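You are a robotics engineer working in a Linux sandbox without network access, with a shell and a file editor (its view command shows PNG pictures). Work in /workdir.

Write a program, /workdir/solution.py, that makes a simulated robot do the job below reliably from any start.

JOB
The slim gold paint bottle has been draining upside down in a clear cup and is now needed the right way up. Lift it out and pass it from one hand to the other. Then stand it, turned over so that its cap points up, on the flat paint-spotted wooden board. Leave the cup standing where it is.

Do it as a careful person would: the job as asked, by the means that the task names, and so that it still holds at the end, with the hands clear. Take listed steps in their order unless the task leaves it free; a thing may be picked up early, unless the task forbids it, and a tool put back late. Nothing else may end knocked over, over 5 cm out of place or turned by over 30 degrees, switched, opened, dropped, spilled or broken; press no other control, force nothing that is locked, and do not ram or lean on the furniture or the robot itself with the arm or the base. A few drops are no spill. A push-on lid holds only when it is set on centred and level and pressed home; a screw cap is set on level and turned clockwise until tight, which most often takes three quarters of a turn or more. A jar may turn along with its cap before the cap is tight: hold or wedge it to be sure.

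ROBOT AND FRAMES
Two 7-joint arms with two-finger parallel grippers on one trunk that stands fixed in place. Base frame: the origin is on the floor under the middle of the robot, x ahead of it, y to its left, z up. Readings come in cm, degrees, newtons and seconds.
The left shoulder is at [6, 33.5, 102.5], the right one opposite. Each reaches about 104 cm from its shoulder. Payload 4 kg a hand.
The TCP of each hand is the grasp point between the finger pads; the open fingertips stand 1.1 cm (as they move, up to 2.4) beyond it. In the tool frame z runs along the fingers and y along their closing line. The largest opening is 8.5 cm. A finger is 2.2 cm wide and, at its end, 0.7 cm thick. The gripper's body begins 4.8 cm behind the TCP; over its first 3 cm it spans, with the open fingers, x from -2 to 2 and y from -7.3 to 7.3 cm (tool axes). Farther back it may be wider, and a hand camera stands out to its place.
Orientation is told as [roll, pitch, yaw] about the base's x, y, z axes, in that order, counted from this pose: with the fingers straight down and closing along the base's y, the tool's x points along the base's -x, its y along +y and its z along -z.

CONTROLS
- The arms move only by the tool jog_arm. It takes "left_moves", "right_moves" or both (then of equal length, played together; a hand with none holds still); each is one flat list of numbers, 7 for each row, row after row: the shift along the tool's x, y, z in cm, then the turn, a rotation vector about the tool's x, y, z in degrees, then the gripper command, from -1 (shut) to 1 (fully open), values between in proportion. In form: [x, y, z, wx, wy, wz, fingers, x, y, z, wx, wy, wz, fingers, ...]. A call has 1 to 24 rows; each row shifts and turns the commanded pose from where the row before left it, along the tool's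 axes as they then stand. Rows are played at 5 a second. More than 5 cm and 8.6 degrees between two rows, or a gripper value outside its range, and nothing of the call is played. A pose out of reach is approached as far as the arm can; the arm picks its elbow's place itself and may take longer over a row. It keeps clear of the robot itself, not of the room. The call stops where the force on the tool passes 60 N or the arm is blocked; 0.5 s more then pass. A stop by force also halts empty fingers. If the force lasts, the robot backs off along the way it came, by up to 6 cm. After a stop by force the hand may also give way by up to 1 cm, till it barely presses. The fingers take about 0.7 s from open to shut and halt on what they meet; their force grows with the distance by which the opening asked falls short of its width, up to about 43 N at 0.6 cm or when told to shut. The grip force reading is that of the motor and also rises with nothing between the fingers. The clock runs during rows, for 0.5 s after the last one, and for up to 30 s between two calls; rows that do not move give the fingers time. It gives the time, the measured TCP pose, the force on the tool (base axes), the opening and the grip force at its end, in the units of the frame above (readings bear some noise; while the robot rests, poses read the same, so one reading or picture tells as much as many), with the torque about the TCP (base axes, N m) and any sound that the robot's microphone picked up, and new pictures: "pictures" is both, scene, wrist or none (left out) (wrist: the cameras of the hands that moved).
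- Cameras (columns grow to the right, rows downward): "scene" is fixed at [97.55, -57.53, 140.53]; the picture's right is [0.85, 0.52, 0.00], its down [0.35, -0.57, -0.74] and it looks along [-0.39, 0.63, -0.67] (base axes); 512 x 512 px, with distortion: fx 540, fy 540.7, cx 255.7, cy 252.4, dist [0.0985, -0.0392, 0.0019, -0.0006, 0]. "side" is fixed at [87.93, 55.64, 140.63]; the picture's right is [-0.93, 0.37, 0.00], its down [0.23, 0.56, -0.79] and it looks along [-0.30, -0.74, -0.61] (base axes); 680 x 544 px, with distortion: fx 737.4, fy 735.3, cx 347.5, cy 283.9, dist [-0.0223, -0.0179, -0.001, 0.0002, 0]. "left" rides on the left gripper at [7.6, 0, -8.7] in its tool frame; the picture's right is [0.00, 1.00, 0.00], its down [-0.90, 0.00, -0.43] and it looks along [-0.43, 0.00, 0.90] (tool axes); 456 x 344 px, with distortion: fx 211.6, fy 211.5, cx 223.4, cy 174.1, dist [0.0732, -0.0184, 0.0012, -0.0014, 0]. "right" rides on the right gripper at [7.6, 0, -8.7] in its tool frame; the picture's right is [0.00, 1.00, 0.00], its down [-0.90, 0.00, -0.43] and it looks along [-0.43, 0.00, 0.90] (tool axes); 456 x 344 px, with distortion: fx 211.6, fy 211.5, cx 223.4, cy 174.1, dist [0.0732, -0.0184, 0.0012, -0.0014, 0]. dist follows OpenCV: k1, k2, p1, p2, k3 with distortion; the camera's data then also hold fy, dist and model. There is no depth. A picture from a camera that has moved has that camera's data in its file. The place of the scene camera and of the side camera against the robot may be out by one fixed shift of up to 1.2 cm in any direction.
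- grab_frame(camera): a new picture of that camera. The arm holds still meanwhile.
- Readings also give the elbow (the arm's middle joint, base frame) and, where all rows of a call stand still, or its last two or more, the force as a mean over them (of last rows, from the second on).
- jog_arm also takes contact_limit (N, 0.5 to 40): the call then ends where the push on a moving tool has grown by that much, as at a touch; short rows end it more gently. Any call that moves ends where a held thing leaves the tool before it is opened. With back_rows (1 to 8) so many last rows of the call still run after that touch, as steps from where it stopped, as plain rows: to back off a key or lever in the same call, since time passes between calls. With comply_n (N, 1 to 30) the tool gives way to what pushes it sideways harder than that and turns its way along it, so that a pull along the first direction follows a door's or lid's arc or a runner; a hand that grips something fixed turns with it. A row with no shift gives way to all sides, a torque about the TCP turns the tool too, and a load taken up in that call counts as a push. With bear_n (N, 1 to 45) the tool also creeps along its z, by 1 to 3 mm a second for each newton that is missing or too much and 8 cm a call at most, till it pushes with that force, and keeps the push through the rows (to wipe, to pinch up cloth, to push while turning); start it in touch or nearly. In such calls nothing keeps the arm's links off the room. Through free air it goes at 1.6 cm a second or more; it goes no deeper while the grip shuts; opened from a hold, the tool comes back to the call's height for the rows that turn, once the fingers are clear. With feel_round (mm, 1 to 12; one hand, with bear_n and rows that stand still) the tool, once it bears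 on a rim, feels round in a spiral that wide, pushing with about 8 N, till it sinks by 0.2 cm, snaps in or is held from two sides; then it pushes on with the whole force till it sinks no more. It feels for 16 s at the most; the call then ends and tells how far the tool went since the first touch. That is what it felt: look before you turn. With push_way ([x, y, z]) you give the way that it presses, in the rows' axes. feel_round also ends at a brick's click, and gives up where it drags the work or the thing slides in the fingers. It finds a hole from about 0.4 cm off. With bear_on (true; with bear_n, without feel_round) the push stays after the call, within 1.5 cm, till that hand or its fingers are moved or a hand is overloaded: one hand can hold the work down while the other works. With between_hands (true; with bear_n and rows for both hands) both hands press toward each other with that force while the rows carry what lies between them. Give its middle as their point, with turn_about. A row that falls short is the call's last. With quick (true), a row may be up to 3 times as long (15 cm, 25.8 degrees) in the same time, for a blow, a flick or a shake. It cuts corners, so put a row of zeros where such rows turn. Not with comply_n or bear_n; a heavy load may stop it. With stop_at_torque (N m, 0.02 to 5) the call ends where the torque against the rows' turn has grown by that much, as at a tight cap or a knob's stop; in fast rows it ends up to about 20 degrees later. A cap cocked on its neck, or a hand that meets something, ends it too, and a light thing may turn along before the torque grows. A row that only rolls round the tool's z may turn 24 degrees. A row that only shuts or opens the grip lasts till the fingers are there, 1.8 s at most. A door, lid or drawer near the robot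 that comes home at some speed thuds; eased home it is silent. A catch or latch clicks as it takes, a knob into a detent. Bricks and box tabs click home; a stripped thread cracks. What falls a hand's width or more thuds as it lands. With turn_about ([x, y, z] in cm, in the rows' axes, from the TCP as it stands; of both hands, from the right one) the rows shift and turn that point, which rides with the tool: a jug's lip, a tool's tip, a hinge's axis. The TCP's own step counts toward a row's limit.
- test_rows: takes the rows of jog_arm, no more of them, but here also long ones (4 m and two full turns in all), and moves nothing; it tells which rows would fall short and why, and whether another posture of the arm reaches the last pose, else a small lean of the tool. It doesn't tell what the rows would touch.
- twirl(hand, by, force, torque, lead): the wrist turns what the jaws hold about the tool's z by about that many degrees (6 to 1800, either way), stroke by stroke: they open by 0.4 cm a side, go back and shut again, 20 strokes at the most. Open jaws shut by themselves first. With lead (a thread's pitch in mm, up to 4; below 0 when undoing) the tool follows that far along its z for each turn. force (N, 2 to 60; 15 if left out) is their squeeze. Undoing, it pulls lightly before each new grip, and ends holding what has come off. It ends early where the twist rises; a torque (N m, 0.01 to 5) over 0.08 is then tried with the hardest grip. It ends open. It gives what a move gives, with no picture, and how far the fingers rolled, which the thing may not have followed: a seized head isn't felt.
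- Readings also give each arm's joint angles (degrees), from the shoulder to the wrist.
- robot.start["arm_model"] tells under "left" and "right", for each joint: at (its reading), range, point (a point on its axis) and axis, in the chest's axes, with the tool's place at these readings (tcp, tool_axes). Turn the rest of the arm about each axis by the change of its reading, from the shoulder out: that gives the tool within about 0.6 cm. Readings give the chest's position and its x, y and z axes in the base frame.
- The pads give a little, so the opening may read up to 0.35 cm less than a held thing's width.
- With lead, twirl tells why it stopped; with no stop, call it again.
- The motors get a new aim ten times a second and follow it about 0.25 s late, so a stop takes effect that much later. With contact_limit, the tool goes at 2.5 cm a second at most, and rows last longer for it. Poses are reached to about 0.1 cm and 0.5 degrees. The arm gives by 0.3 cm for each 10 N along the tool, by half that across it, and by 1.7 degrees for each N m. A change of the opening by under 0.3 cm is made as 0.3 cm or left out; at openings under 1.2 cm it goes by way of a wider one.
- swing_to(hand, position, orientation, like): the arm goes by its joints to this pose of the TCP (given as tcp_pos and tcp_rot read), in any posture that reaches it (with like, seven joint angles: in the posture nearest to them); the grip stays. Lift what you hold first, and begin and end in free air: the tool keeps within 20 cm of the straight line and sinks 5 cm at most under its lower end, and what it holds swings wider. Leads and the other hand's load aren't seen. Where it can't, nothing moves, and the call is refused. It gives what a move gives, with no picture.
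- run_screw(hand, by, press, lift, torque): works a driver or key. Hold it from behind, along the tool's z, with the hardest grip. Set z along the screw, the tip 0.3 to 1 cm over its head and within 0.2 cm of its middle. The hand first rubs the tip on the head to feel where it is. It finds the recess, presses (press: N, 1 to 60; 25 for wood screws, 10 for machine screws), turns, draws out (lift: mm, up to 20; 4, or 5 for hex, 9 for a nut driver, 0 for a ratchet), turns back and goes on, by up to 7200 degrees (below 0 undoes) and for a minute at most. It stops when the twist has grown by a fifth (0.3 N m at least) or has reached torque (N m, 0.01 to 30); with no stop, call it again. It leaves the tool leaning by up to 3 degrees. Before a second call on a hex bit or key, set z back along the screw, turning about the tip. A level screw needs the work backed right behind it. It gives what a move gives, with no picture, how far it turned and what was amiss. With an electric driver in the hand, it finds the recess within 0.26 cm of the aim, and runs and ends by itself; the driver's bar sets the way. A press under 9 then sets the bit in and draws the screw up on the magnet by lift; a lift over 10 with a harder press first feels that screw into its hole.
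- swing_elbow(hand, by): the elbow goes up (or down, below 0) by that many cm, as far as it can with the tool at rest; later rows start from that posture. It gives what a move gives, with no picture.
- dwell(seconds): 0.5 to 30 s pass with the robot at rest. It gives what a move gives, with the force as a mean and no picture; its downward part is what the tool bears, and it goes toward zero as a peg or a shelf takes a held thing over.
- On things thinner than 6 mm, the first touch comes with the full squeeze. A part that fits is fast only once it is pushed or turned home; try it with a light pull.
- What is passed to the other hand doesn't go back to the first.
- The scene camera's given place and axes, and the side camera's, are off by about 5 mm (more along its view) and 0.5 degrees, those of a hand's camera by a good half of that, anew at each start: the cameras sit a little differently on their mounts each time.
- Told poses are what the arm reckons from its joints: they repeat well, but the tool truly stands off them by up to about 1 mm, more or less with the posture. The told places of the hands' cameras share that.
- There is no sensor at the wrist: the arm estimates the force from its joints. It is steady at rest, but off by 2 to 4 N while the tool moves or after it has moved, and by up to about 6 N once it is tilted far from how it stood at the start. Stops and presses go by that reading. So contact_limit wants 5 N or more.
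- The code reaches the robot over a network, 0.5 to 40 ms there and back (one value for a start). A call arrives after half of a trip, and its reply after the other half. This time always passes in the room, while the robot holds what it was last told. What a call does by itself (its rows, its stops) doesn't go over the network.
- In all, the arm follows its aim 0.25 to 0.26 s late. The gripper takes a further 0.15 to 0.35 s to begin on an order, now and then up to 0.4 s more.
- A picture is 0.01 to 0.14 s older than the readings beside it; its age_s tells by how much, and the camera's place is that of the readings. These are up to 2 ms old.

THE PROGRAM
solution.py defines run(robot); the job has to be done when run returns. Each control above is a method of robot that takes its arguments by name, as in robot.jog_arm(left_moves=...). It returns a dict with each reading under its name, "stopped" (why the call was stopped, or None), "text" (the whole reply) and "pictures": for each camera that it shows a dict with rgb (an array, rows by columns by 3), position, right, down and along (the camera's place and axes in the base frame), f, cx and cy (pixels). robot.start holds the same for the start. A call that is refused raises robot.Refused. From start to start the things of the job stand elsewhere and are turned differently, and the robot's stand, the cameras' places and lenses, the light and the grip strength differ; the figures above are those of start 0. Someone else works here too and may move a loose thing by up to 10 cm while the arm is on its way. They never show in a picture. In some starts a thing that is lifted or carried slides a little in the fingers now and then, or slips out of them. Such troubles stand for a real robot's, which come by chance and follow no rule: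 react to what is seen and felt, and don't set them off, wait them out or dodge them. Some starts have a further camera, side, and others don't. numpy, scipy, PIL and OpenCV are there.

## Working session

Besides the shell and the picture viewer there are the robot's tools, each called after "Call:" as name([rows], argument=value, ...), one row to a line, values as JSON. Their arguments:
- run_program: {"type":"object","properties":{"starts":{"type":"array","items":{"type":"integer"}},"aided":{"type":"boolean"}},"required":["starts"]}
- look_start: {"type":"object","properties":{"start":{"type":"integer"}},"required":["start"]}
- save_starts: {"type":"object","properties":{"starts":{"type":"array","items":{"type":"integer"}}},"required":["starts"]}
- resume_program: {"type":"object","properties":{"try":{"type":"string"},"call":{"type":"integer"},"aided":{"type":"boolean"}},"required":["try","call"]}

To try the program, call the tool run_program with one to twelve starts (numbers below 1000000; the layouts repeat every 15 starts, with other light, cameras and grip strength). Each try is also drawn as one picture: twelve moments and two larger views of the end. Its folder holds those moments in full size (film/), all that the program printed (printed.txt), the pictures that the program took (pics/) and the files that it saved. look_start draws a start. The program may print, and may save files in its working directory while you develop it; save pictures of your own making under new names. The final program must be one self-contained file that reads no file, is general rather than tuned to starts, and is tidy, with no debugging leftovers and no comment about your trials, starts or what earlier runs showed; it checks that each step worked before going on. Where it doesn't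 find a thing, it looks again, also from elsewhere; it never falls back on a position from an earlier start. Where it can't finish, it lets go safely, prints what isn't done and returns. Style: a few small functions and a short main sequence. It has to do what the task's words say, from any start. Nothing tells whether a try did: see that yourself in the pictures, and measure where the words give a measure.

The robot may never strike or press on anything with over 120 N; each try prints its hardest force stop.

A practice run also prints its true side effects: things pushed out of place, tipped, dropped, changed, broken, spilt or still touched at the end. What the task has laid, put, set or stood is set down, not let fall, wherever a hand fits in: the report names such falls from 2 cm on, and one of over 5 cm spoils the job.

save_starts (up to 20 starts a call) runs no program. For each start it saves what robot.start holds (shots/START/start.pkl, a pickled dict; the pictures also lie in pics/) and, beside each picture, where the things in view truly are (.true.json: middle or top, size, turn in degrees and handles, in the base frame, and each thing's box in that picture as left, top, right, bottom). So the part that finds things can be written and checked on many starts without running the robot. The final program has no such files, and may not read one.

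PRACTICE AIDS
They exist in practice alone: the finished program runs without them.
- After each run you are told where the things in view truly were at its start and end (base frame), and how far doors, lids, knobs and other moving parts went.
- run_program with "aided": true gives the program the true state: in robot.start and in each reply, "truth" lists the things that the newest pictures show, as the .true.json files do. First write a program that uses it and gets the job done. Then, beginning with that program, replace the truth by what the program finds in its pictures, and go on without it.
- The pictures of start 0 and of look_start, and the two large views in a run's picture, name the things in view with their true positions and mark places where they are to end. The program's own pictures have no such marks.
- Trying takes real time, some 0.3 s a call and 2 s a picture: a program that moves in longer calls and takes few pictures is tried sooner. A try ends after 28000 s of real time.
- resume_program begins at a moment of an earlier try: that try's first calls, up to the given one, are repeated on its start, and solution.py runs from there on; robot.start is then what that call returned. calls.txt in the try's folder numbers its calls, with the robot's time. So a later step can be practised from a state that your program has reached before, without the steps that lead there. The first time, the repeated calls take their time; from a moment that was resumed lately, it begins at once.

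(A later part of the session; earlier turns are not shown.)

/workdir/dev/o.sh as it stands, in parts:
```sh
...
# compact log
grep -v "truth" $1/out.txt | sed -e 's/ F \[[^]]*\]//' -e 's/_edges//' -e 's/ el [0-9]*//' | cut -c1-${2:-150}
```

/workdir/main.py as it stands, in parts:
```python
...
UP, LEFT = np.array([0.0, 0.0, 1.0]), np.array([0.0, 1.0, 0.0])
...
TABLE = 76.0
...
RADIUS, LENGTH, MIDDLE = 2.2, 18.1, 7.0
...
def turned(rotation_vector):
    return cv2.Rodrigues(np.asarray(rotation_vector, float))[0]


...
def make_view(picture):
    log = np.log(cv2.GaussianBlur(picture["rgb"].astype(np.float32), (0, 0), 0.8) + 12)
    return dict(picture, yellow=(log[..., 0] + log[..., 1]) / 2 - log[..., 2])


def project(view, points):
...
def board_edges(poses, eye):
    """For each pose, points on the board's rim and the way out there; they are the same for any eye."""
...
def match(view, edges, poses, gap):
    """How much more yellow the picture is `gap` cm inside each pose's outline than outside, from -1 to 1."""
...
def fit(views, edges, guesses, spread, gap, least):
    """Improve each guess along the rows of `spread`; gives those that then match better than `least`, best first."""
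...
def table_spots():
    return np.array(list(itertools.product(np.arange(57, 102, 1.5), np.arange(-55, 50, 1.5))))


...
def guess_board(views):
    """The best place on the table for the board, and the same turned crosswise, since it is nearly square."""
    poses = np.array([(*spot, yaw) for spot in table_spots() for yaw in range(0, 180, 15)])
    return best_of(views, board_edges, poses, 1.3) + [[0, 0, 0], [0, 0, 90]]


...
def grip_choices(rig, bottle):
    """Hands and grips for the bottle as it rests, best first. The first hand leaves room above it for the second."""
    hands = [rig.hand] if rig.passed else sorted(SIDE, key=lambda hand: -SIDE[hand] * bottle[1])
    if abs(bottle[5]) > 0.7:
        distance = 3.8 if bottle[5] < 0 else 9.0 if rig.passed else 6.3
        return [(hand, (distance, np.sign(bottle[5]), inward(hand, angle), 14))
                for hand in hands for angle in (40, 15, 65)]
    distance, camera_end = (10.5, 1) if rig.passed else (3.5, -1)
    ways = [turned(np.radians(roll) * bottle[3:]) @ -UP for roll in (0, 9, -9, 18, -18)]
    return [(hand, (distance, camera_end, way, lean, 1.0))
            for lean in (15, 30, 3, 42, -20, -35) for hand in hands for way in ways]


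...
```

View /workdir/runs/026_start3307/film.png

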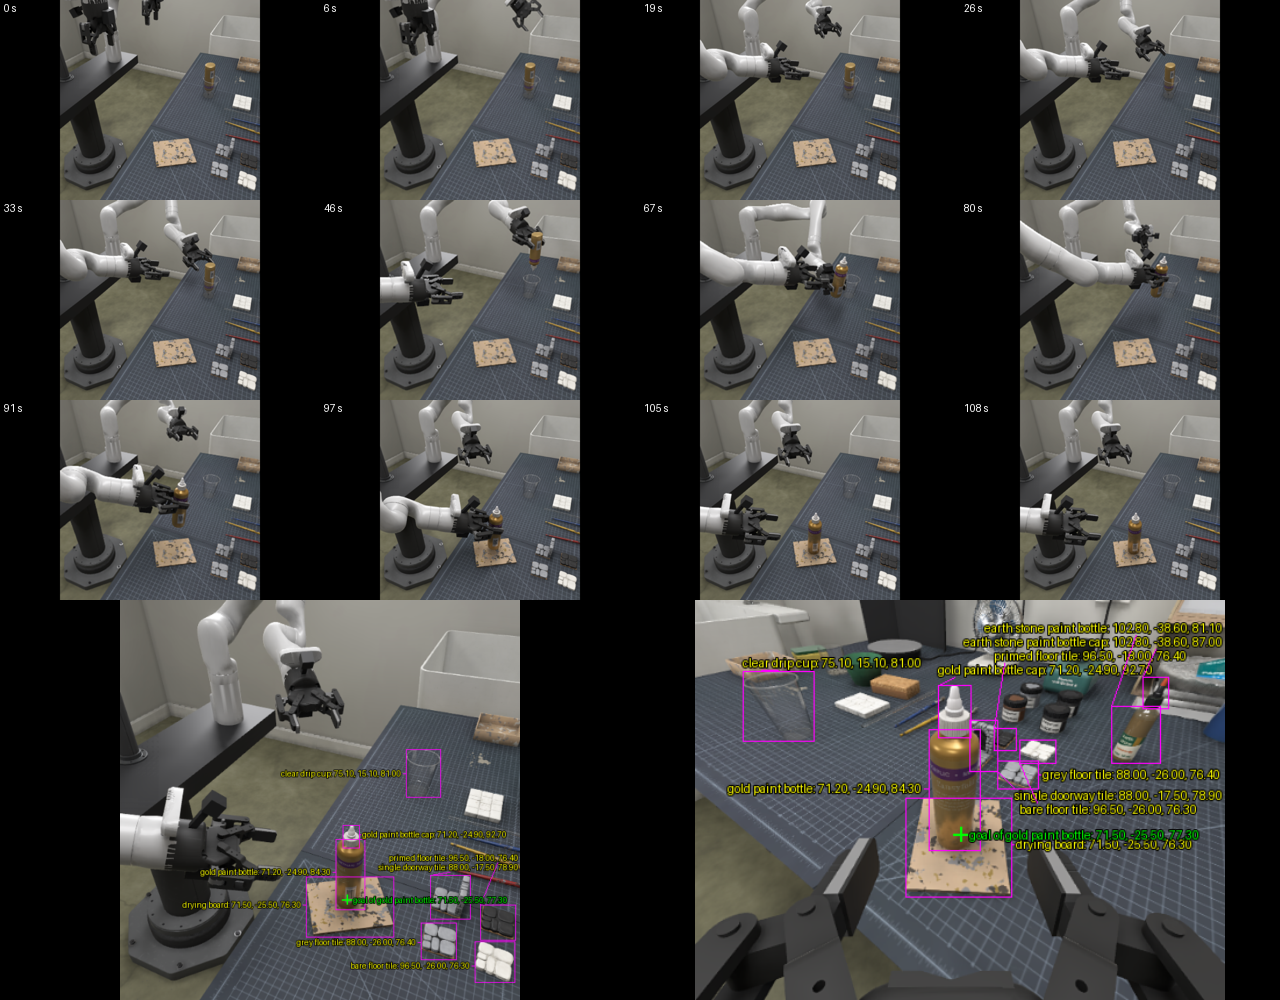

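View /workdir/runs/027_start45009/film.png

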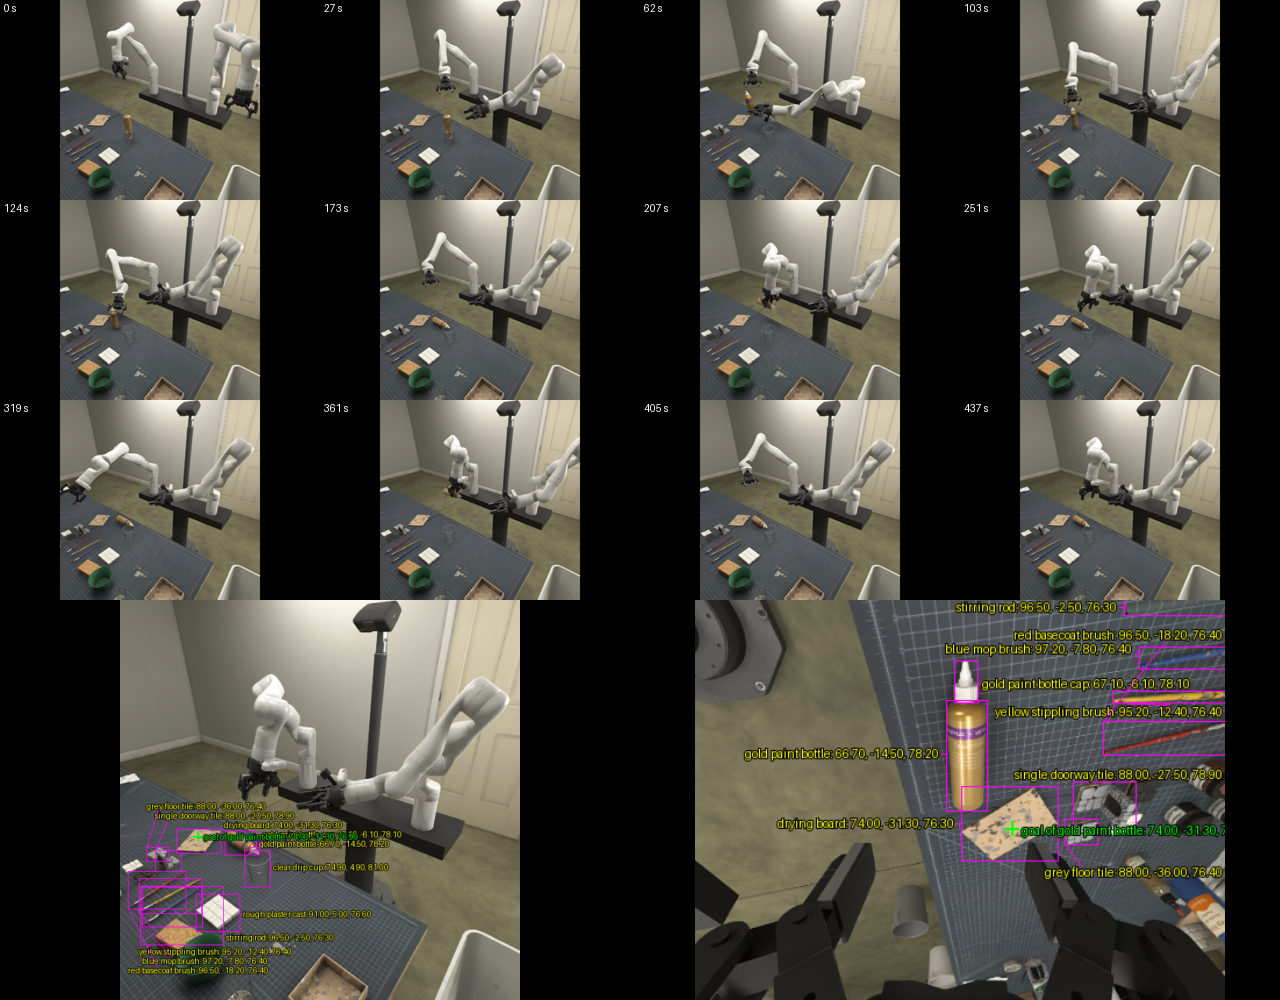

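```bash
cd /workdir && sed -n 30,62p runs/027_start45009/calls.txt | tr '\n' ';'; echo; ls runs/027_start45009/pics | grep png | head -40 | tr '\n' ' '; cat dev/mont.py; cat dev/scores.py
```

```text
30 60.1 s swing_to;31 61.6 s jog_arm;32 61.6 s grab_frame;33 69.1 s jog_arm;34 69.1 s grab_frame;35 74.1 s jog_arm;36 76.3 s jog_arm;37 78.0 s jog_arm;38 80.0 s jog_arm;39 84.3 s swing_to;40 88.3 s swing_to;41 88.3 s grab_frame;42 88.4 s grab_frame;43 88.4 s grab_frame;44 90.7 s jog_arm;45 91.8 s jog_arm;46 97.3 s jog_arm;47 99.8 s jog_arm;48 101.3 s jog_arm;49 102.8 s jog_arm;50 104.1 s jog_arm;51 105.9 s swing_to;52 109.3 s swing_to;53 109.3 s grab_frame;54 109.3 s grab_frame;55 109.4 s grab_frame;56 109.4 s grab_frame;57 117.0 s swing_to;58 117.0 s grab_frame;59 117.0 s grab_frame;60 117.0 s grab_frame;61 117.1 s grab_frame;62 124.5 s jog_arm;
000_left.png 000_right.png 000_scene.png 000_side.png 001_scene.png 002_side.png 003_left.png 004_right.png 011_left.png 012_right.png 013_scene.png 014_side.png 017_left.png 018_right.png 019_scene.png 020_side.png 023_left.png 024_right.png 025_scene.png 026_side.png 031_right.png 040_right.png 043_right.png 052_left.png 053_scene.png 054_side.png 068_left.png 069_right.png 070_scene.png 071_side.png 074_left.png 075_right.png 076_scene.png 077_side.png 080_left.png 081_right.png 082_scene.png 083_side.png 088_left.png 090_left.png import sys,cv2,numpy as np,glob
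# usage: mont.py cols file...
cols=int(sys.argv[1]); ims=[]
for f in sys.argv[2:]:
    im=cv2.imread(f); s=min(456/im.shape[1],344/im.shape[0]); im=cv2.resize(im,None,fx=s,fy=s,interpolation=cv2.INTER_AREA)
    c=np.zeros((344,456,3),np.uint8); c[:im.shape[0],:im.shape[1]]=im
    p=f.split('/'); cv2.putText(c,p[1][4:]+' '+p[-1][:-4],(4,16),0,0.5,(0,0,255),2); ims.append(c)
while len(ims)%cols: ims.append(np.zeros_like(ims[0]))
cv2.imwrite('/workdir/v.png',np.vstack([np.hstack(ims[i:i+cols]) for i in range(0,len(ims),cols)]))
import sys,glob,re,numpy as np
for d in sorted(sum((glob.glob('runs/%s_start*'%r) for r in sys.argv[1:]),[])):
    b=[];o=[]
    for l in open(d+'/out.txt'):
        if l.strip().startswith('fit'):
            sc=max(float(x) for x in l[l.rindex('[')+1:l.rindex(']')].split())
            (b if 'bottle' in l else o).append(sc)
    g=[l.split(' w ')[1].split()[1] for l in open(d+'/out.txt') if ' w 4.' in l][:1]
    print(d[5:].ljust(18),g,' '.join('%.2f'%x for x in b),'|',' '.join('%.2f'%x for x in o))
```

```bash
cd /workdir && P=runs/027_start45009/pics; cat $P/052_left.json | head -c 600; echo; ls $P | grep json | head -12 | tr '\n' ' '; cat > dev/lp.py <<'EOF'
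import sys,json,glob,os; sys.path.insert(0,'/workdir')
import numpy as np, cv2
def load(png):
    j=png[:-4]+'.json'
    if not os.path.exists(j): j=os.path.dirname(png)+'/000_'+png.split('_')[-1][:-4]+'.json'
    d=json.load(open(j)); d={k:(np.array(v) if isinstance(v,list) else v) for k,v in d.items()}
    d['rgb']=cv2.imread(png)[...,::-1].copy(); return d
EOF
python - <<'EOF'
import sys; sys.path.insert(0,'/workdir/dev')
from lp import *
from main import *
np.set_printoptions(precision=2,suppress=True)
P='runs/027_start45009/pics/'
views=[make_view(load(P+n+'.png')) for n in ('052_left','053_scene','054_side')]
g=guess_board(views); print(g)
r=fit(views[:1],board_edges,g,np.diag([1,1,8]),1.2,-9); print(r)
T=np.array([[74,-31.3,-150]])
for p in (g[:1],r[0][None],T): print(p,[match(v,board_edges,p,1.3)[0].round(2) for v in views])
ims=[]
for v in views:
    im=v['rgb'][...,::-1].copy()
    for p,c in ((r[0][None],(0,0,255)),(T,(0,255,0))):
        ro,co=project(v,board_edges(p,0)[0][0])
        for a,b in zip(ro,co): cv2.circle(im,(int(b),int(a)),1,c,-1)
    ims.append(cv2.resize(im,(int(im.shape[1]*480/im.shape[0]),480)))
cv2.imwrite('v.png',np.hstack(ims))
EOF
```

```text
{"position": [51.76, 29.5, 108.58], "right": [-0.7655, -0.6434, 0.0004], "down": [-0.4184, 0.4972, -0.7601], "along": [0.4889, -0.582, -0.6498], "f": 211.6, "cx": 223.4, "cy": 174.1, "fy": 211.5, "dist": [0.0732, -0.0184, 0.0012, -0.0014, 0], "model": "radial", "age_s": 0.104}
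000_left.json 000_right.json 000_scene.json 000_side.json 001_scene.json 002_side.json 003_left.json 004_right.json 011_left.json 012_right.json 013_scene.json 014_side.json [[99.  5.  0.]
 [99.  5. 90.]]
[array([104.09,   4.55,  99.  ]), array([104.4 ,   5.04, -10.97])]
[[99.  5.  0.]] [np.float32(0.16), np.float32(0.31), np.float32(0.28)]
[[104.09   4.55  99.  ]] [np.float32(0.5), np.float32(0.16), np.float32(0.19)]
[[  74.   -31.3 -150. ]] [np.float32(0.31), np.float32(-0.01), np.float32(0.43)]
```

View /workdir/v.png

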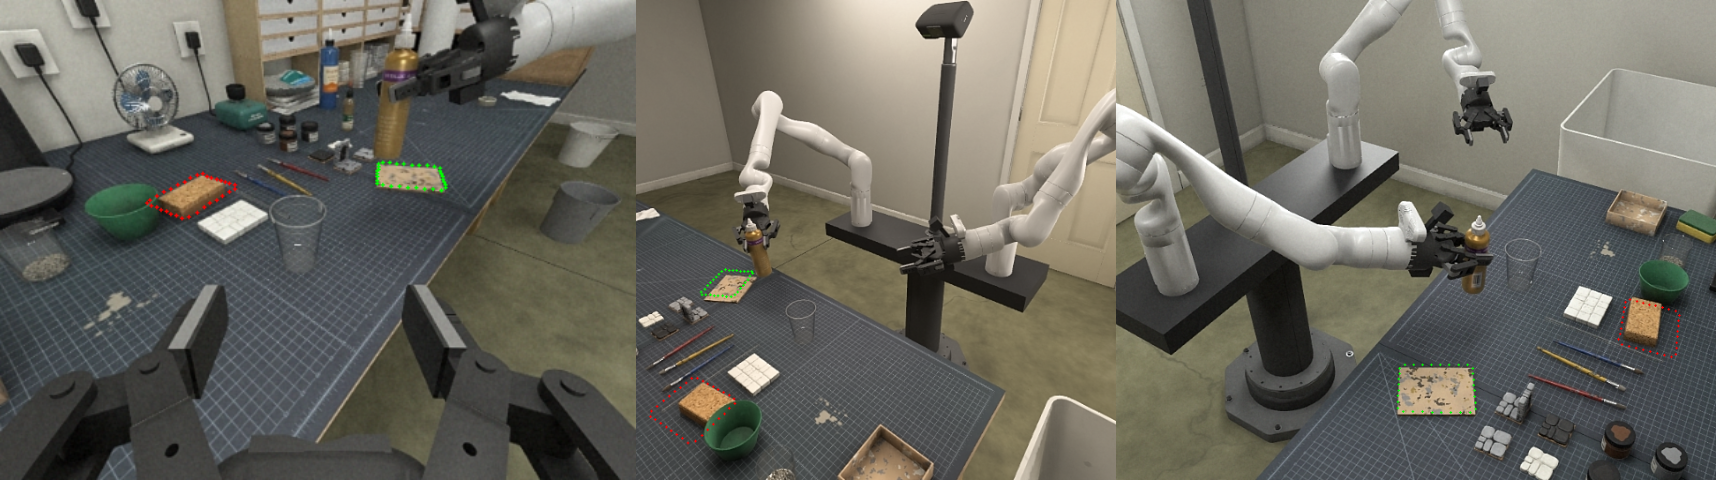

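```bash
cd /workdir && nproc && free -g | head -2 && cat > dev/bset.py <<'EOF'
import sys; sys.path.insert(0,'/workdir/dev')
from lp import *
def truth(start):
    for f in glob.glob('/workdir/shots/%d/pics/*.true.json'%(start%15)):
        d=json.load(open(f)); d=d if isinstance(d,list) else d.get('things',d)
        for t in d:
            if t['name']=='drying board': return np.array(t['centre'][:2])
def sets():
    out=[]
    for d in sorted(glob.glob('/workdir/runs/0*_start*')):
        run=int(d.split('/')[-1][:3]); start=int(d.split('start')[-1])
        if run<8 or run==22: continue
        pics={int(os.path.basename(p)[:3]):p for p in sorted(glob.glob(d+'/pics/*.png')) if os.path.basename(p)[:3].isdigit()}
        k=0
        for n,p in sorted(pics.items()):
            if n<10 or not p.endswith('scene.png') or n-1 not in pics: continue
            if pics[n-1].endswith('right.png') and pics.get(n-2,'').endswith('left.png'): continue
            v=[pics[n-1],p]+([pics[n+1]] if pics.get(n+1,'').endswith('side.png') else [])
            if k<2 or k==3: out.append((run,start,k,v))
            k+=1
    return out
if __name__=='__main__':
    s=sets(); print(len(s),len({x[1] for x in s}),sum(len(x[3])==2 for x in s), sorted({x[0] for x in s}))
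    for i in range(15): print(i,truth(i))
EOF
python dev/bset.py
```

```text
2
               total        used        free      shared  buff/cache   available
Mem:               3           0           3           0           0           3
288 87 0 [8, 9, 10, 11, 12, 13, 14, 20, 21, 23, 24, 25, 26, 27]
0 [ 82.5 -16.5]
1 [ 74.3 -15.1]
2 [ 75.9 -19. ]
3 [ 65.3 -18.9]
4 [ 71.5 -17.8]
5 [ 85.5 -15.2]
6 [75.1 -7.5]
7 [ 71.5 -25.5]
8 [64.  -6.1]
9 [ 74.  -31.3]
10 [ 71.6 -12.6]
11 [72.9 -2.7]
12 [ 74.9 -23. ]
13 [ 71.5 -33.3]
14 [ 78.3 -14.5]
```

```bash
cd /workdir && cat > dev/bvol.py <<'EOF'
import sys; sys.path.insert(0,'/workdir/dev')
from bset import *
from main import *
import pickle
from multiprocessing import Pool
from scipy.ndimage import maximum_filter
spots=table_spots(); poses=np.array([(*s,y) for s in spots for y in range(0,180,15)])
def steps(view,gap):
    points,outward=board_edges(poses,0)
    pixel=np.linalg.norm(points-view['position'],axis=-1,keepdims=True)/view['f']
    step=np.maximum(gap,1.2*pixel)*outward
    i,o=(map_coordinates(view['yellow'],project(view,p),order=1,cval=np.nan) for p in (points-step,points+step))
    return i-o
def job(item):
    run,start,k,v=item; out=[]
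    for p in v:
        d=steps(make_view(load(p)),1.3)
        out.append([np.nan_to_num(f).mean(1).astype(np.float16) for f in (np.tanh(d/0.7),np.tanh(d/0.3),np.tanh(d/0.15), 2*np.tanh(d/0.3)-1.5*np.tanh(d/0.8))])
    return item,np.array(out)
if __name__=='__main__':
    with Pool(2) as p: r=p.map(job,sets(),chunksize=4)
    pickle.dump(r,open('/workdir/dev/bvol.pkl','wb'))
EOF
time OMP_NUM_THREADS=1 python dev/bvol.py
cat > dev/beval.py <<'EOF'
import sys; sys.path.insert(0,'/workdir/dev')
from bvol import *
R=pickle.load(open('/workdir/dev/bvol.pkl','rb'))
nx=len(set(spots[:,0])); 
for nv in (3,2):
  for fi,fn in enumerate(('0.7','0.3','0.15','band')):
    for slack in (1,3,5):
        M=[];E=[]
        for (run,start,k,v),vol in R:
            if run>=20 and run<=25 and start in (39,): pass
            t=truth(start); tot=0
            for i in range(nv):
                a=vol[i,fi].astype(np.float32).reshape(nx,-1,12)
                if i: a=maximum_filter(a,(slack,slack,1))
                tot=tot+a
            tot=tot.max(2).ravel()/nv; d=np.linalg.norm(spots-t,axis=1)
            far=np.where(d>11,tot,-9); M.append((tot[d<3.5].max()-far.max(),tot[d<3.5].max(),start,k,spots[far.argmax()])); E.append(d[tot.argmax()])
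        M.sort(key=lambda m:m[0]); m=np.array([x[0]/x[1] for x in M])
        print(nv,fn,slack,'neg',(m<0).sum(),'rel p1 %.2f p5 %.2f med %.2f'%(*np.percentile(m,[1,5,50]),),'err99 %.1f'%np.percentile(E,98),' '.join('%.2f:%d/%d@%d,%d'%(x[0],x[2],x[3],*x[4]) for x in M[:4]))
EOF
python dev/beval.py
```

```text
3 0.7 1 neg 6 rel p1 -0.13 p5 0.34 med 0.59 err99 4.4 -0.11:17/1@70,-29 -0.10:17/0@69,-28 -0.07:17/3@70,-29 -0.02:45009/0@99,5
3 0.7 3 neg 3 rel p1 0.12 p5 0.39 med 0.58 err99 1.9 -0.21:17/1@69,-28 -0.14:17/0@69,-28 -0.13:17/3@69,-28 0.08:123459/0@100,5
3 0.7 5 neg 3 rel p1 0.15 p5 0.38 med 0.57 err99 1.9 -0.22:17/1@70,-29 -0.16:17/0@70,-29 -0.14:17/3@70,-29 0.10:22/0@93,-5
3 0.3 1 neg 3 rel p1 0.05 p5 0.38 med 0.59 err99 2.2 -0.21:17/1@70,-29 -0.17:17/0@69,-28 -0.12:17/3@70,-29 0.06:45009/0@99,5
3 0.3 3 neg 3 rel p1 0.17 p5 0.41 med 0.59 err99 1.9 -0.38:17/1@69,-28 -0.25:17/0@69,-28 -0.24:17/3@69,-28 0.20:700003/0@99,-14
3 0.3 5 neg 3 rel p1 0.16 p5 0.41 med 0.58 err99 1.9 -0.38:17/1@70,-29 -0.28:17/0@70,-29 -0.25:17/3@70,-29 0.18:22/0@93,-5
3 0.15 1 neg 3 rel p1 0.14 p5 0.36 med 0.57 err99 2.3 -0.26:17/1@70,-29 -0.18:17/0@69,-28 -0.14:17/3@70,-29 0.15:45009/0@99,5
3 0.15 3 neg 3 rel p1 0.12 p5 0.36 med 0.56 err99 1.9 -0.48:17/1@69,-28 -0.31:17/0@69,-28 -0.29:17/3@69,-28 0.21:700003/0@99,-14
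3 0.15 5 neg 3 rel p1 0.13 p5 0.36 med 0.56 err99 1.7 -0.46:17/1@70,-29 -0.33:17/0@70,-29 -0.29:17/3@70,-29 0.21:700003/0@99,-14
3 band 1 neg 3 rel p1 0.15 p5 0.40 med 0.59 err99 2.2 -0.27:17/1@70,-29 -0.20:17/0@69,-28 -0.14:17/3@70,-29 0.14:45009/0@99,5
3 band 3 neg 3 rel p1 0.16 p5 0.41 med 0.59 err99 1.9 -0.48:17/1@69,-28 -0.32:17/0@69,-28 -0.30:17/3@69,-28 0.24:700003/0@99,-14
3 band 5 neg 3 rel p1 0.15 p5 0.41 med 0.58 err99 1.9 -0.48:17/1@70,-29 -0.35:17/0@70,-29 -0.31:17/3@70,-29 0.22:22/0@93,-5
2 0.7 1 neg 4 rel p1 -0.06 p5 0.30 med 0.53 err99 3.4 -0.11:17/1@70,-29 -0.10:17/0@69,-28 -0.06:17/3@70,-29 -0.00:123459/0@100,5
2 0.7 3 neg 3 rel p1 0.08 p5 0.36 med 0.53 err99 1.9 -0.17:17/1@69,-28 -0.10:17/0@69,-28 -0.09:17/3@69,-28 0.05:41/1@73,-16
2 0.7 5 neg 3 rel p1 -0.06 p5 0.36 med 0.52 err99 1.9 -0.20:17/1@70,-29 -0.12:17/0@70,-29 -0.12:17/3@70,-29 0.01:41/1@75,-14
2 0.3 1 neg 3 rel p1 0.03 p5 0.33 med 0.55 err99 2.7 -0.21:17/1@70,-29 -0.17:17/0@69,-28 -0.09:17/3@70,-29 0.03:123459/0@100,5
2 0.3 3 neg 3 rel p1 0.18 p5 0.40 med 0.55 err99 1.9 -0.31:17/1@69,-28 -0.16:17/3@69,-28 -0.15:17/0@69,-28 0.17:41/1@73,-16
2 0.3 5 neg 3 rel p1 0.06 p5 0.40 med 0.55 err99 1.9 -0.36:17/1@70,-29 -0.21:17/3@70,-29 -0.20:17/0@70,-29 0.10:41/1@75,-14
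2 0.15 1 neg 3 rel p1 0.11 p5 0.34 med 0.53 err99 2.4 -0.27:17/1@70,-29 -0.19:17/0@69,-28 -0.10:17/3@70,-29 0.08:123459/0@100,5
2 0.15 3 neg 3 rel p1 0.17 p5 0.35 med 0.53 err99 1.9 -0.39:17/1@69,-28 -0.20:17/0@69,-28 -0.18:17/3@69,-28 0.20:22/0@93,-4
2 0.15 5 neg 3 rel p1 0.11 p5 0.34 med 0.52 err99 1.7 -0.44:17/1@70,-29 -0.24:17/3@70,-29 -0.22:17/0@72,-29 0.16:22/0@93,-5
2 band 1 neg 3 rel p1 0.08 p5 0.37 med 0.56 err99 2.7 -0.27:17/1@70,-29 -0.20:17/0@69,-28 -0.10:17/3@70,-29 0.07:123459/0@100,5
2 band 3 neg 3 rel p1 0.21 p5 0.40 med 0.56 err99 1.9 -0.39:17/1@69,-28 -0.20:17/0@69,-28 -0.19:17/3@69,-28 0.22:22/0@93,-4
2 band 5 neg 3 rel p1 0.12 p5 0.39 med 0.55 err99 1.9 -0.45:17/1@70,-29 -0.26:17/3@70,-29 -0.24:17/0@70,-29 0.17:22/0@93,-5
real	1m11.748s
user	2m4.333s
sys	0m15.699s
```

```bash
cd /workdir && ls -d runs/*_start17 runs/*_start22; grep -h "fit board" runs/*_start17/out.txt | head -5; grep -h "truth" runs/*_start17/out.txt | sed -n '1p;$p'; cat main.py dev/hooks.py > solution.py
cat > dev/botvol.py <<'EOF'
import sys; sys.path.insert(0,'/workdir/dev')
from bset import *
from main import *
from multiprocessing import Pool
spots=table_spots()
def tb(start):
    for f in glob.glob('/workdir/shots/%d/pics/*.true.json'%(start%15)):
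        d=json.load(open(f)); d=d if isinstance(d,list) else d.get('things',d)
        for t in d:
            if t['name']=='gold paint bottle': return np.array(t['centre'][:2])
def job(d):
    start=int(d.split('start')[-1]); t=tb(start)
    ps=[p for p in sorted(glob.glob(d+'/pics/0*.png')) if int(os.path.basename(p)[:3])>0][:8]
    names=[p.split('_')[-1][:-4] for p in ps]
    if names!=['scene','side','left','right','left','right','scene','side']: return None
    P=np.c_[spots,np.tile([TABLE+LENGTH-MIDDLE,0,0,-1],(len(spots),1))]
    S=np.array([match(make_view(load(p)),bottle_edges,P,1.1) for p in ps]); dist=np.linalg.norm(spots-t,axis=1); out=[]
    for idx in ([0,1,2,3],[0,2,3],[4,5,6,7],[4,5,6]):
        s=S[idx].sum(0); far=np.where(dist>8,s,-9); out.append((s[dist<4].max(),far.max(),*spots[far.argmax()]))
    return start,out
if __name__=='__main__':
    ds={int(d.split('start')[-1]):d for d in sorted(glob.glob('/workdir/runs/0*_start*')) if int(d.split('/')[-1][:3])>=8 and '022' not in d}
    with Pool(2) as p: R=[r for r in p.map(job,list(ds.values())) if r]
    print(len(R))
    for i,n in enumerate(('glimpse4','glimpse3','watch4','watch3')):
        L=sorted(R,key=lambda r:r[1][i][0]-r[1][i][1]); print(n,' '.join('%d:%.2f/%.2f@%d,%d'%(s,*o[i]) for s,o in L[:5]),'med %.2f/%.2f'%tuple(np.median([o[i][:2] for s,o in R],axis=0)))
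EOF
OMP_NUM_THREADS=1 python dev/botvol.py
```

```text
runs/013_start17
runs/013_start22
runs/014_start17
runs/015_start17
runs/016_start17
   fit board_edges [ 70.75 -26.67  80.89] [0.44]
   fit board_edges [ 70.65 -26.71  80.83] [0.45]
   fit board_edges [ 70.63 -26.78  80.46] [0.37]
   fit board_edges [ 70.65 -26.78  80.48] [0.43]
   fit board_edges [ 75.98 -18.39  81.74] [0.34]
   truth left [('ottle', [79.2, 8.9, 86.4], 172), ('board', [75.9, -19.0, 76.3], 0)]
   truth left [('ottle', [75.7, -19.0, 84.3], 0), ('board', [75.9, -19.0, 76.3], 0), ('e cap', [75.7, -19.0, 92.7], 0), ('p cup', [80.0, 10.0, 81.0], 0)]
72
glimpse4 999997:0.70/0.26@81,18 720012:0.68/0.22@70,12 45009:0.89/0.42@79,11 39:0.90/0.36@100,-10 480007:0.84/0.29@61,-25 med 1.07/0.27
glimpse3 720012:0.31/0.22@90,-1 45009:0.56/0.42@79,11 999997:0.46/0.27@81,18 515110:0.46/0.25@81,-17 700003:0.51/0.28@73,-4 med 0.68/0.25
watch4 45009:1.56/0.68@79,11 940508:1.40/0.50@79,2 56789:1.44/0.53@84,2 46:1.38/0.44@85,21 480007:1.38/0.43@69,20 med 1.64/0.42
watch3 45009:1.19/0.68@79,11 555554:1.11/0.60@84,2 56789:1.05/0.50@84,2 515110:1.00/0.42@85,21 940508:1.04/0.44@79,2 med 1.25/0.39
```

Call:
run_program(starts=[45009], aided=true)

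```text
start 45009: the program ran to its end; ended at 485 s after 280 calls; force stops 0; side effects: none; picture: runs/028_start45009/film.png
truly, at the start (base frame, cm): gold paint bottle middle [74.2, 3.9, 86.4], turned -54.0 degrees; drying board middle [74.0, -31.3, 76.3], turned -150.0 degrees
truly, at the end (base frame, cm): gold paint bottle middle [68.8, -14.0, 78.2], turned 1.0 degrees; drying board middle [74.0, -31.3, 76.3], turned -150.0 degrees; gold paint bottle cap middle [68.6, -5.6, 78.1], turned 1.0 degrees; clear drip cup middle [75.0, 5.0, 81.0], turned -90.0 degrees; rough plaster cast middle [91.0, 5.0, 76.6], turned -90.0 degrees; single doorway tile middle [88.0, -27.5, 78.9], turned -90.0 degrees; stirring rod middle [96.5, -2.5, 76.3], turned 0.0 degrees; yellow stippling brush middle [95.2, -12.4, 76.4], turned -6.0 degrees; blue mop brush middle [97.2, -7.8, 76.4], turned 1.0 degrees; red basecoat brush middle [96.5, -18.2, 76.4], turned 5.0 degrees; grey floor tile middle [88.0, -36.0, 76.4], turned -85.0 degrees; primed floor tile middle [96.5, -28.0, 76.4], turned -89.0 degrees; sanding block middle [102.5, 5.5, 77.5], turned -81.0 degrees
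Trouble: the bottle cannot be stood on the board with this grip
Trouble: the bottle cannot be stood on the board with this grip
Trouble: the bottle cannot be stood on the board with this grip
Trouble: the bottle cannot be stood on the board with this grip
Trouble: the bottle has left the right hand
Trouble: the bottle has left the right hand
Trouble: the bottle cannot be stood on the board with this grip
Trouble: the bottle cannot be stood on the board with this grip
Not done: the bottle is not standing on the board.
```

```bash
cd /workdir && grep -h "truth" runs/013_start17/out.txt | grep board | sed -n '1p;$p' | cut -c1-200; grep -h "truth" runs/014_start17/out.txt | grep board | sed -n '1p;$p'| cut -c1-200;  grep -n "STOP\|w 4\.[0-3]\|w 0\.\|w 3\." runs/028_start45009/out.txt | awk '{print $1,$2,$3,$5,$6,$7,$8,$13,$14,$15}' | sed -n 8,100p | tr '\n' ';' | cut -c1-5000
```

```text
   truth left [('ottle', [79.2, 8.9, 86.4], 172), ('board', [75.9, -19.0, 76.3], 0)]
   truth right [('ottle', [70.6, -26.8, 84.3], 0), ('board', [70.8, -26.5, 76.3], 0), ('e cap', [70.6, -26.8, 92.7], 0), ('p cup', [80.0, 10.0, 81.0], 0)]
   truth left [('ottle', [79.2, 8.9, 86.4], 172), ('board', [75.9, -19.0, 76.3], 0)]
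   truth left [('ottle', [75.7, -19.0, 84.3], 0), ('board', [75.9, -19.0, 76.3], 0), ('e cap', [75.7, -19.0, 92.7], 0), ('p cup', [80.0, 10.0, 81.0], 0)]
71:77 jog_a r 132.2 [71.97, -13.66, 98.52] w 4.28 31.2;72:78 swing r 136.6 [69.43, -8.11, 98.36] w 4.28 31.2;73:79 swing r 139.9 [68.48, -12.19, 92.28] w 4.28 31.4;74:80 jog_a r 145.2 [68.43, -12.17, 82.79] w 4.28 31.9;75:81 jog_a r 148.4 [68.45, -12.12, 78.68] w 4.23 31.4;107:116 jog_a r 208.8 [68.38, -10.49, 79.39] w 4.4 29.8;142:153 jog_a r 269.7 [68.31, -17.96, 80.24] w 4.4 30.8;164:178 jog_a r 312.4 [63.55, -18.87, 88.03] w 3.0 2.1;188:205 jog_a r 357.1 [61.6, -18.19, 88.27] w 2.72 2.3;221:241 jog_a r 416.1 [68.24, -19.67, 85.01] w 4.37 29.0;222:242 jog_a r 419.4 [68.22, -19.7, 80.48] w 4.37 29.7;254:277 jog_a r 480.6 [68.39, -11.14, 79.29] w 4.45 31.7;
```

```bash
cd /workdir && sed -n '44,76p;152,190p' runs/028_start45009/out.txt | sed -e 's/ el [0-9]*//' -e 's/_edges//' -e 's/others.*//' | cut -c1-200 | grep -v "truth left"
```

```text
47 jog_a r t 91.8 [72.74, -14.7, 88.7] F [-1.1, 1.9, -2.0] w 4.4 31.2 [-32, 67, -44, 97, 79, -29, -17]  
48 jog_a r t 94.3 [72.77, -14.72, 85.93] F [-1.3, 0.8, -2.6] w 4.4 30.9 [-31, 70, -42, 96, 77, -30, -13] STOP stopped in row 10 (right hand): the force on the tool changed by as much as was asked; the
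49 jog_a r t 95.8 [72.77, -14.72, 85.93] F [-1.3, 1.0, -3.3] w 7.67 0.0 [-31, 70, -42, 96, 77, -30, -13]  
50 jog_a r t 97.1 [65.6, -23.75, 89.37] F [0.0, 1.4, -2.1] w 7.67 0.1 [-46, 62, -41, 108, 89, -35, -20]  
51 jog_a r t 98.4 [65.57, -23.78, 99.05] F [0.0, 0.7, -2.1] w 7.67 0.0 [-47, 49, -44, 107, 96, -37, -38]  
52 swing r t 100.3 [55.93, -34.43, 98.99] F [-0.6, 0.4, -3.6] w 7.67 0.0 [-67, 48, -43, 116, 109, -48, -32]  
53 swing l t 103.7 [55.97, 5.56, 99.02] F [1.6, -4.2, -0.3] w 7.64 0.0 [-24, 44, -44, 131, 34, -46, 16]  
   truth right [('ottle', [72.2, -13.9, 83.7], 0), ('board', [74.0, -31.3, 76.3], 0), ('e cap', [72.2, -13.9, 92.1], 0), ('p cup', [75.0, 5.0, 81.0], 0)]
   fit bottle [ 71.83 -13.54  83.19  -0.01  -0.01   1.13] [0.48 0.51] 
58 swing r t 110.2 [62.89, -21.03, 92.01] F [0.2, -0.4, -3.0] w 7.67 0.0 [-43, 60, -44, 125, 47, -44, 23]  
   truth right [('ottle', [72.2, -13.9, 83.7], 0), ('board', [74.0, -31.3, 76.3], 0), ('e cap', [72.2, -13.9, 92.1], 0), ('p cup', [75.0, 5.0, 81.0], 0)]
   fit bottle [ 71.98 -13.65  83.1   -0.01  -0.01   1.08] [0.49 0.59] 
63 jog_a r t 116.6 [68.19, -16.86, 86.22] F [-0.8, -0.3, -3.5] w 7.67 0.1 [-33, 70, -41, 114, 44, -46, 26]  
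   truth right [('ottle', [72.2, -13.9, 83.7], 0), ('board', [74.0, -31.3, 76.3], 0), ('e cap', [72.2, -13.9, 92.1], 0), ('p cup', [75.0, 5.0, 81.0], 0)]
   fit bottle [ 71.99 -13.67  82.95  -0.01  -0.01   1.19] [0.49 0.59] 
68 jog_a r t 121.5 [71.93, -13.65, 84.98] F [0.0, 0.6, -4.3] w 7.67 0.0 [-27, 72, -41, 107, 41, -43, 25]  
69 jog_a r t 123.7 [71.92, -13.67, 84.99] F [-0.2, 0.5, -4.0] w 4.28 31.5 [-27, 72, -41, 107, 41, -44, 25]  
70 jog_a r t 125.6 [71.96, -13.66, 98.52] F [-1.5, -0.4, -4.1] w 4.28 31.4 [-32, 55, -50, 109, 37, -32, 17]  
   fit bottle [ 71.99 -13.63  96.32   0.     0.     1.  ] [0.54] 
72 swing l t 129.3 [55.89, 24.58, 98.99] F [2.2, -3.9, -0.7] w 7.64 0.0 [-57, 45, -45, 126, 85, -42, -14]  
   fit board [104.06   4.57  98.8 ] [0.49] 
76 jog_a l t 131.2 [55.85, 24.57, 99.01] F [1.6, -3.9, -0.5] w 7.64 0.1 [-57, 45, -45, 126, 85, -42, -14]  
77 jog_a r t 132.2 [71.97, -13.66, 98.52] F [-1.8, 0.8, -4.1] w 4.28 31.2 [-32, 55, -50, 109, 37, -32, 17]  
78 swing r t 136.6 [69.43, -8.11, 98.36] F [0.4, 1.3, -2.3] w 4.28 31.2 [-16, 47, -59, 81, 44, 39, 28]  
79 swing r t 139.9 [68.48, -12.19, 92.28] F [0.2, 0.0, -2.1] w 4.28 31.4 [12, 61, -44, 42, 51, 91, 49]  
80 jog_a r t 145.2 [68.43, -12.17, 82.79] F [-0.9, -1.0, -0.4] w 4.28 31.9 [11, 66, -44, 50, 54, 81, 43]  
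81 jog_a r t 148.4 [68.45, -12.12, 78.68] F [-0.8, -1.0, 0.8] w 4.23 31.4 [11, 68, -42, 52, 55, 77, 41] STOP stopped in row 12 (right hand): the force on the tool changed by as much as was asked; the 
82 jog_a r t 150.1 [68.45, -12.12, 78.69] F [-0.4, -1.0, 0.1] w 7.64 0.0 [11, 68, -42, 52, 55, 77, 41]  
   fit bottle [ 67.56 -22.19  78.53   0.07   1.19  -0.04] [0.38 0.44] 
165 swing r t 293.6 [89.2, -42.66, 98.47] F [-1.8, -0.2, -2.7] w 7.67 0.1 [-27, 54, -41, 71, 84, 21, 6]  
166 swing r t 298.3 [67.95, -14.89, 91.95] F [-0.5, -0.3, -0.4] w 7.67 0.1 [14, 65, -44, 31, 53, 102, 53]  
   truth right [('ottle', [67.9, -21.9, 78.4], 93), ('board', [74.0, -31.3, 76.3], 0), ('e cap', [68.3, -13.5, 77.9], 93), ('p cup', [75.0, 5.0, 81.0], 0)]
   fit bottle [ 67.66 -22.63  78.68   0.07   1.22  -0.05] [0.36 0.58] 
171 jog_a r t 304.1 [67.95, -17.42, 84.28] F [-0.4, -0.8, 0.1] w 7.67 0.0 [9, 67, -43, 44, 52, 91, 48]  
   truth right [('ottle', [67.9, -21.9, 78.4], 93), ('board', [74.0, -31.3, 76.3], 0), ('e cap', [68.3, -13.5, 77.9], 93), ('p cup', [75.0, 5.0, 81.0], 0)]
   fit bottle [ 67.66 -22.76  78.61   0.06   1.05  -0.05] [0.23 0.58] 
176 jog_a r t 308.8 [67.9, -18.94, 79.49] F [-0.1, -0.9, -0.4] w 7.67 0.0 [7, 70, -41, 48, 53, 85, 46]  
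177 jog_a r t 311.0 [67.88, -18.85, 79.5] F [0.3, -0.8, -0.6] w 4.45 31.5 [8, 70, -41, 48, 53, 85, 46]  
178 jog_a r t 312.4 [63.55, -18.87, 88.03] F [-0.3, -1.4, -0.1] w 3.0 2.1 [5, 59, -45, 57, 51, 89, 43] STOP stopped in row 6 (right hand): the held thing left the tool; the commanded pose is now the m
179 jog_a l t 313.5 [54.98, 7.86, 98.99] F [2.2, -3.9, -2.1] w 7.64 0.0 [-33, 45, -45, 127, 60, -40, 1]  
180 jog_a r t 315.4 [63.55, -18.9, 87.99] F [0.0, -1.1, 0.1] w 7.67 0.0 [5, 59, -45, 57, 50, 89, 43]  
181 jog_a r t 316.7 [63.67, -15.27, 99.51] F [-0.5, 0.3, -0.7] w 7.67 0.1 [13, 56, -43, 38, 48, 105, 51]  
182 jog_a r t 317.4 [63.72, -15.3, 98.91] F [-1.5, 1.2, 0.4] w 7.67 0.0 [13, 56, -43, 39, 48, 104, 50]  
183 swing r t 321.3 [89.28, -40.21, 101.93] F [-2.3, -0.5, -2.2] w 7.67 0.0 [-15, 54, -41, 57, 75, 47, 17]  
184 swing r t 324.9 [87.34, -49.45, 102.05] F [-1.5, 0.1, -3.3] w 7.67 0.1 [-43, 56, -41, 73, 107, -11, -18]  
185 swing r t 328.6 [55.0, -45.47, 99.01] F [-0.6, 2.0, -3.5] w 7.67 0.0 [-68, 54, -35, 91, 132, -72, -50]  
186 swing l t 330.1 [54.99, -0.12, 98.96] F [1.4, -4.2, -1.4] w 7.64 0.0 [-19, 46, -44, 124, 48, -40, 7]  
   truth right [('ottle', [66.1, -21.2, 78.2], 90), ('board', [74.0, -31.3, 76.3], 0), ('e cap', [66.7, -12.8, 78.1], 90), ('p cup', [75.0, 5.0, 81.0], 0)]
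   fit bottle [ 65.74 -21.69  78.29   0.08   1.35   0.01] [0.46 0.39] 
191 swing r t 336.1 [86.7, -47.99, 100.0] F [-1.0, -1.5, -3.7] w 7.67 0.1 [-42, 56, -37, 74, 104, -17, -18]  
192 swing r t 339.6 [90.04, -38.76, 97.29] F [-0.7, -1.3, -2.1] w 7.67 0.0 [-16, 56, -40, 59, 74, 40, 16]  
193 swing r t 343.3 [66.14, -14.94, 92.0] F [-1.3, -0.2, -1.8] w 7.67 0.0 [10, 61, -45, 41, 49, 97, 49]  
   truth right [('ottle', [66.1, -21.2, 78.2], 90), ('board', [74.0, -31.3, 76.3], 0), ('e cap', [66.7, -12.8, 78.1], 90), ('p cup', [75.0, 5.0, 81.0], 0)]
   fit bottle [ 65.84 -21.86  78.5    0.11   1.5    0.02] [0.47 0.6 ] 
198 jog_a r t 349.1 [66.2, -16.96, 84.38] F [-0.3, -0.2, -0.2] w 7.67 0.0 [7, 64, -43, 51, 50, 87, 45]  
   truth right [('ottle', [66.1, -21.2, 78.2], 90), ('board', [74.0, -31.3, 76.3], 0), ('e cap', [66.7, -12.8, 78.1], 90), ('p cup', [75.0, 5.0, 81.0], 0)]
   fit bottle [ 65.78 -22.04  78.31   0.11   1.43   0.  ] [0.3 0.6] 
203 jog_a r t 353.9 [66.06, -18.27, 79.24] F [-1.2, 0.5, -0.3] w 7.67 0.0 [5, 67, -41, 55, 51, 81, 42]  
204 jog_a r t 355.6 [66.08, -18.23, 79.33] F [-1.0, -0.4, 0.6] w 4.48 30.8 [5, 67, -41, 55, 50, 81, 42]  
205 jog_a r t 357.1 [61.6, -18.19, 88.27] F [-0.7, -0.6, -0.1] w 2.72 2.3 [3, 56, -45, 63, 47, 86, 40] STOP stopped in row 6 (right hand): the held thing left the tool; the commanded pose is now the m
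206 jog_a l t 358.2 [54.98, -0.04, 98.98] F [3.3, -3.9, -0.7] w 7.64 0.0 [-19, 46, -44, 124, 48, -40, 7]  
207 jog_a r t 360.1 [61.6, -18.2, 88.26] F [-1.2, -0.3, -0.7] w 7.67 0.0 [3, 56, -45, 63, 47, 86, 40]  
```

```bash
cd /workdir && python - <<'EOF'
s = open('main.py').read()
def rep(old, new):
    global s
    assert s.count(old) == 1, old
    s = s.replace(old, new)
rep('''    ways = [turned(np.radians(roll) * bottle[3:]) @ -UP for roll in (0, 9, -9, 18, -18)]
    return [(hand, (distance, camera_end, way, lean, 1.0))
            for lean in (15, 30, 3, 42, -20, -35) for hand in hands for way in ways]
''', '''    return [(hand, (distance, camera_end, turned(np.radians(roll) * bottle[3:]) @ -UP, lean, 0.4 + abs(roll) / 30))
            for lean in (15, 30, 3, 42, -20, -35) for hand in hands for roll in (0, 9, -9, 18, -18)]
''')
open('main.py', 'w').write(s)
EOF
cat main.py dev/hooks.py > solution.py
```

```text
(no output)
```

Call:
run_program(starts=[45009], aided=true)

```text
start 45009: the program ran to its end; ended at 471 s after 267 calls; force stops 0; side effects: none; picture: runs/029_start45009/film.png
truly, at the start (base frame, cm): gold paint bottle middle [74.2, 3.9, 86.4], turned -54.0 degrees; drying board middle [74.0, -31.3, 76.3], turned -150.0 degrees
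truly, at the end (base frame, cm): gold paint bottle middle [65.3, -13.2, 78.2], turned 2.0 degrees; drying board middle [70.5, -38.0, 76.3], turned -151.0 degrees; gold paint bottle cap middle [65.3, -4.8, 78.1], turned 2.0 degrees; clear drip cup middle [75.0, 5.0, 81.0], turned -90.0 degrees; rough plaster cast middle [91.0, 5.0, 76.6], turned -90.0 degrees; single doorway tile middle [88.0, -27.5, 78.9], turned -90.0 degrees; stirring rod middle [96.5, -2.5, 76.3], turned 0.0 degrees; yellow stippling brush middle [95.2, -12.4, 76.4], turned -6.0 degrees; blue mop brush middle [97.2, -7.8, 76.4], turned 1.0 degrees; red basecoat brush middle [96.5, -18.2, 76.4], turned 5.0 degrees; grey floor tile middle [88.0, -36.0, 76.4], turned -85.0 degrees; primed floor tile middle [96.5, -28.0, 76.4], turned -89.0 degrees
Trouble: the bottle cannot be stood on the board with this grip
Trouble: the bottle cannot be stood on the board with this grip
Trouble: the bottle cannot be stood on the board with this grip
Trouble: the bottle cannot be stood on the board with this grip
Trouble: the bottle has left the right hand
Trouble: stopped in row 19 (right hand): the force on the tool changed by as much as was asked; the commanded pose now lies on the row's line, as far along as the tool got
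Trouble: the bottle cannot be stood on the board with this grip
Trouble: the bottle has left the right hand
Not done: the bottle is not standing on the board.
```

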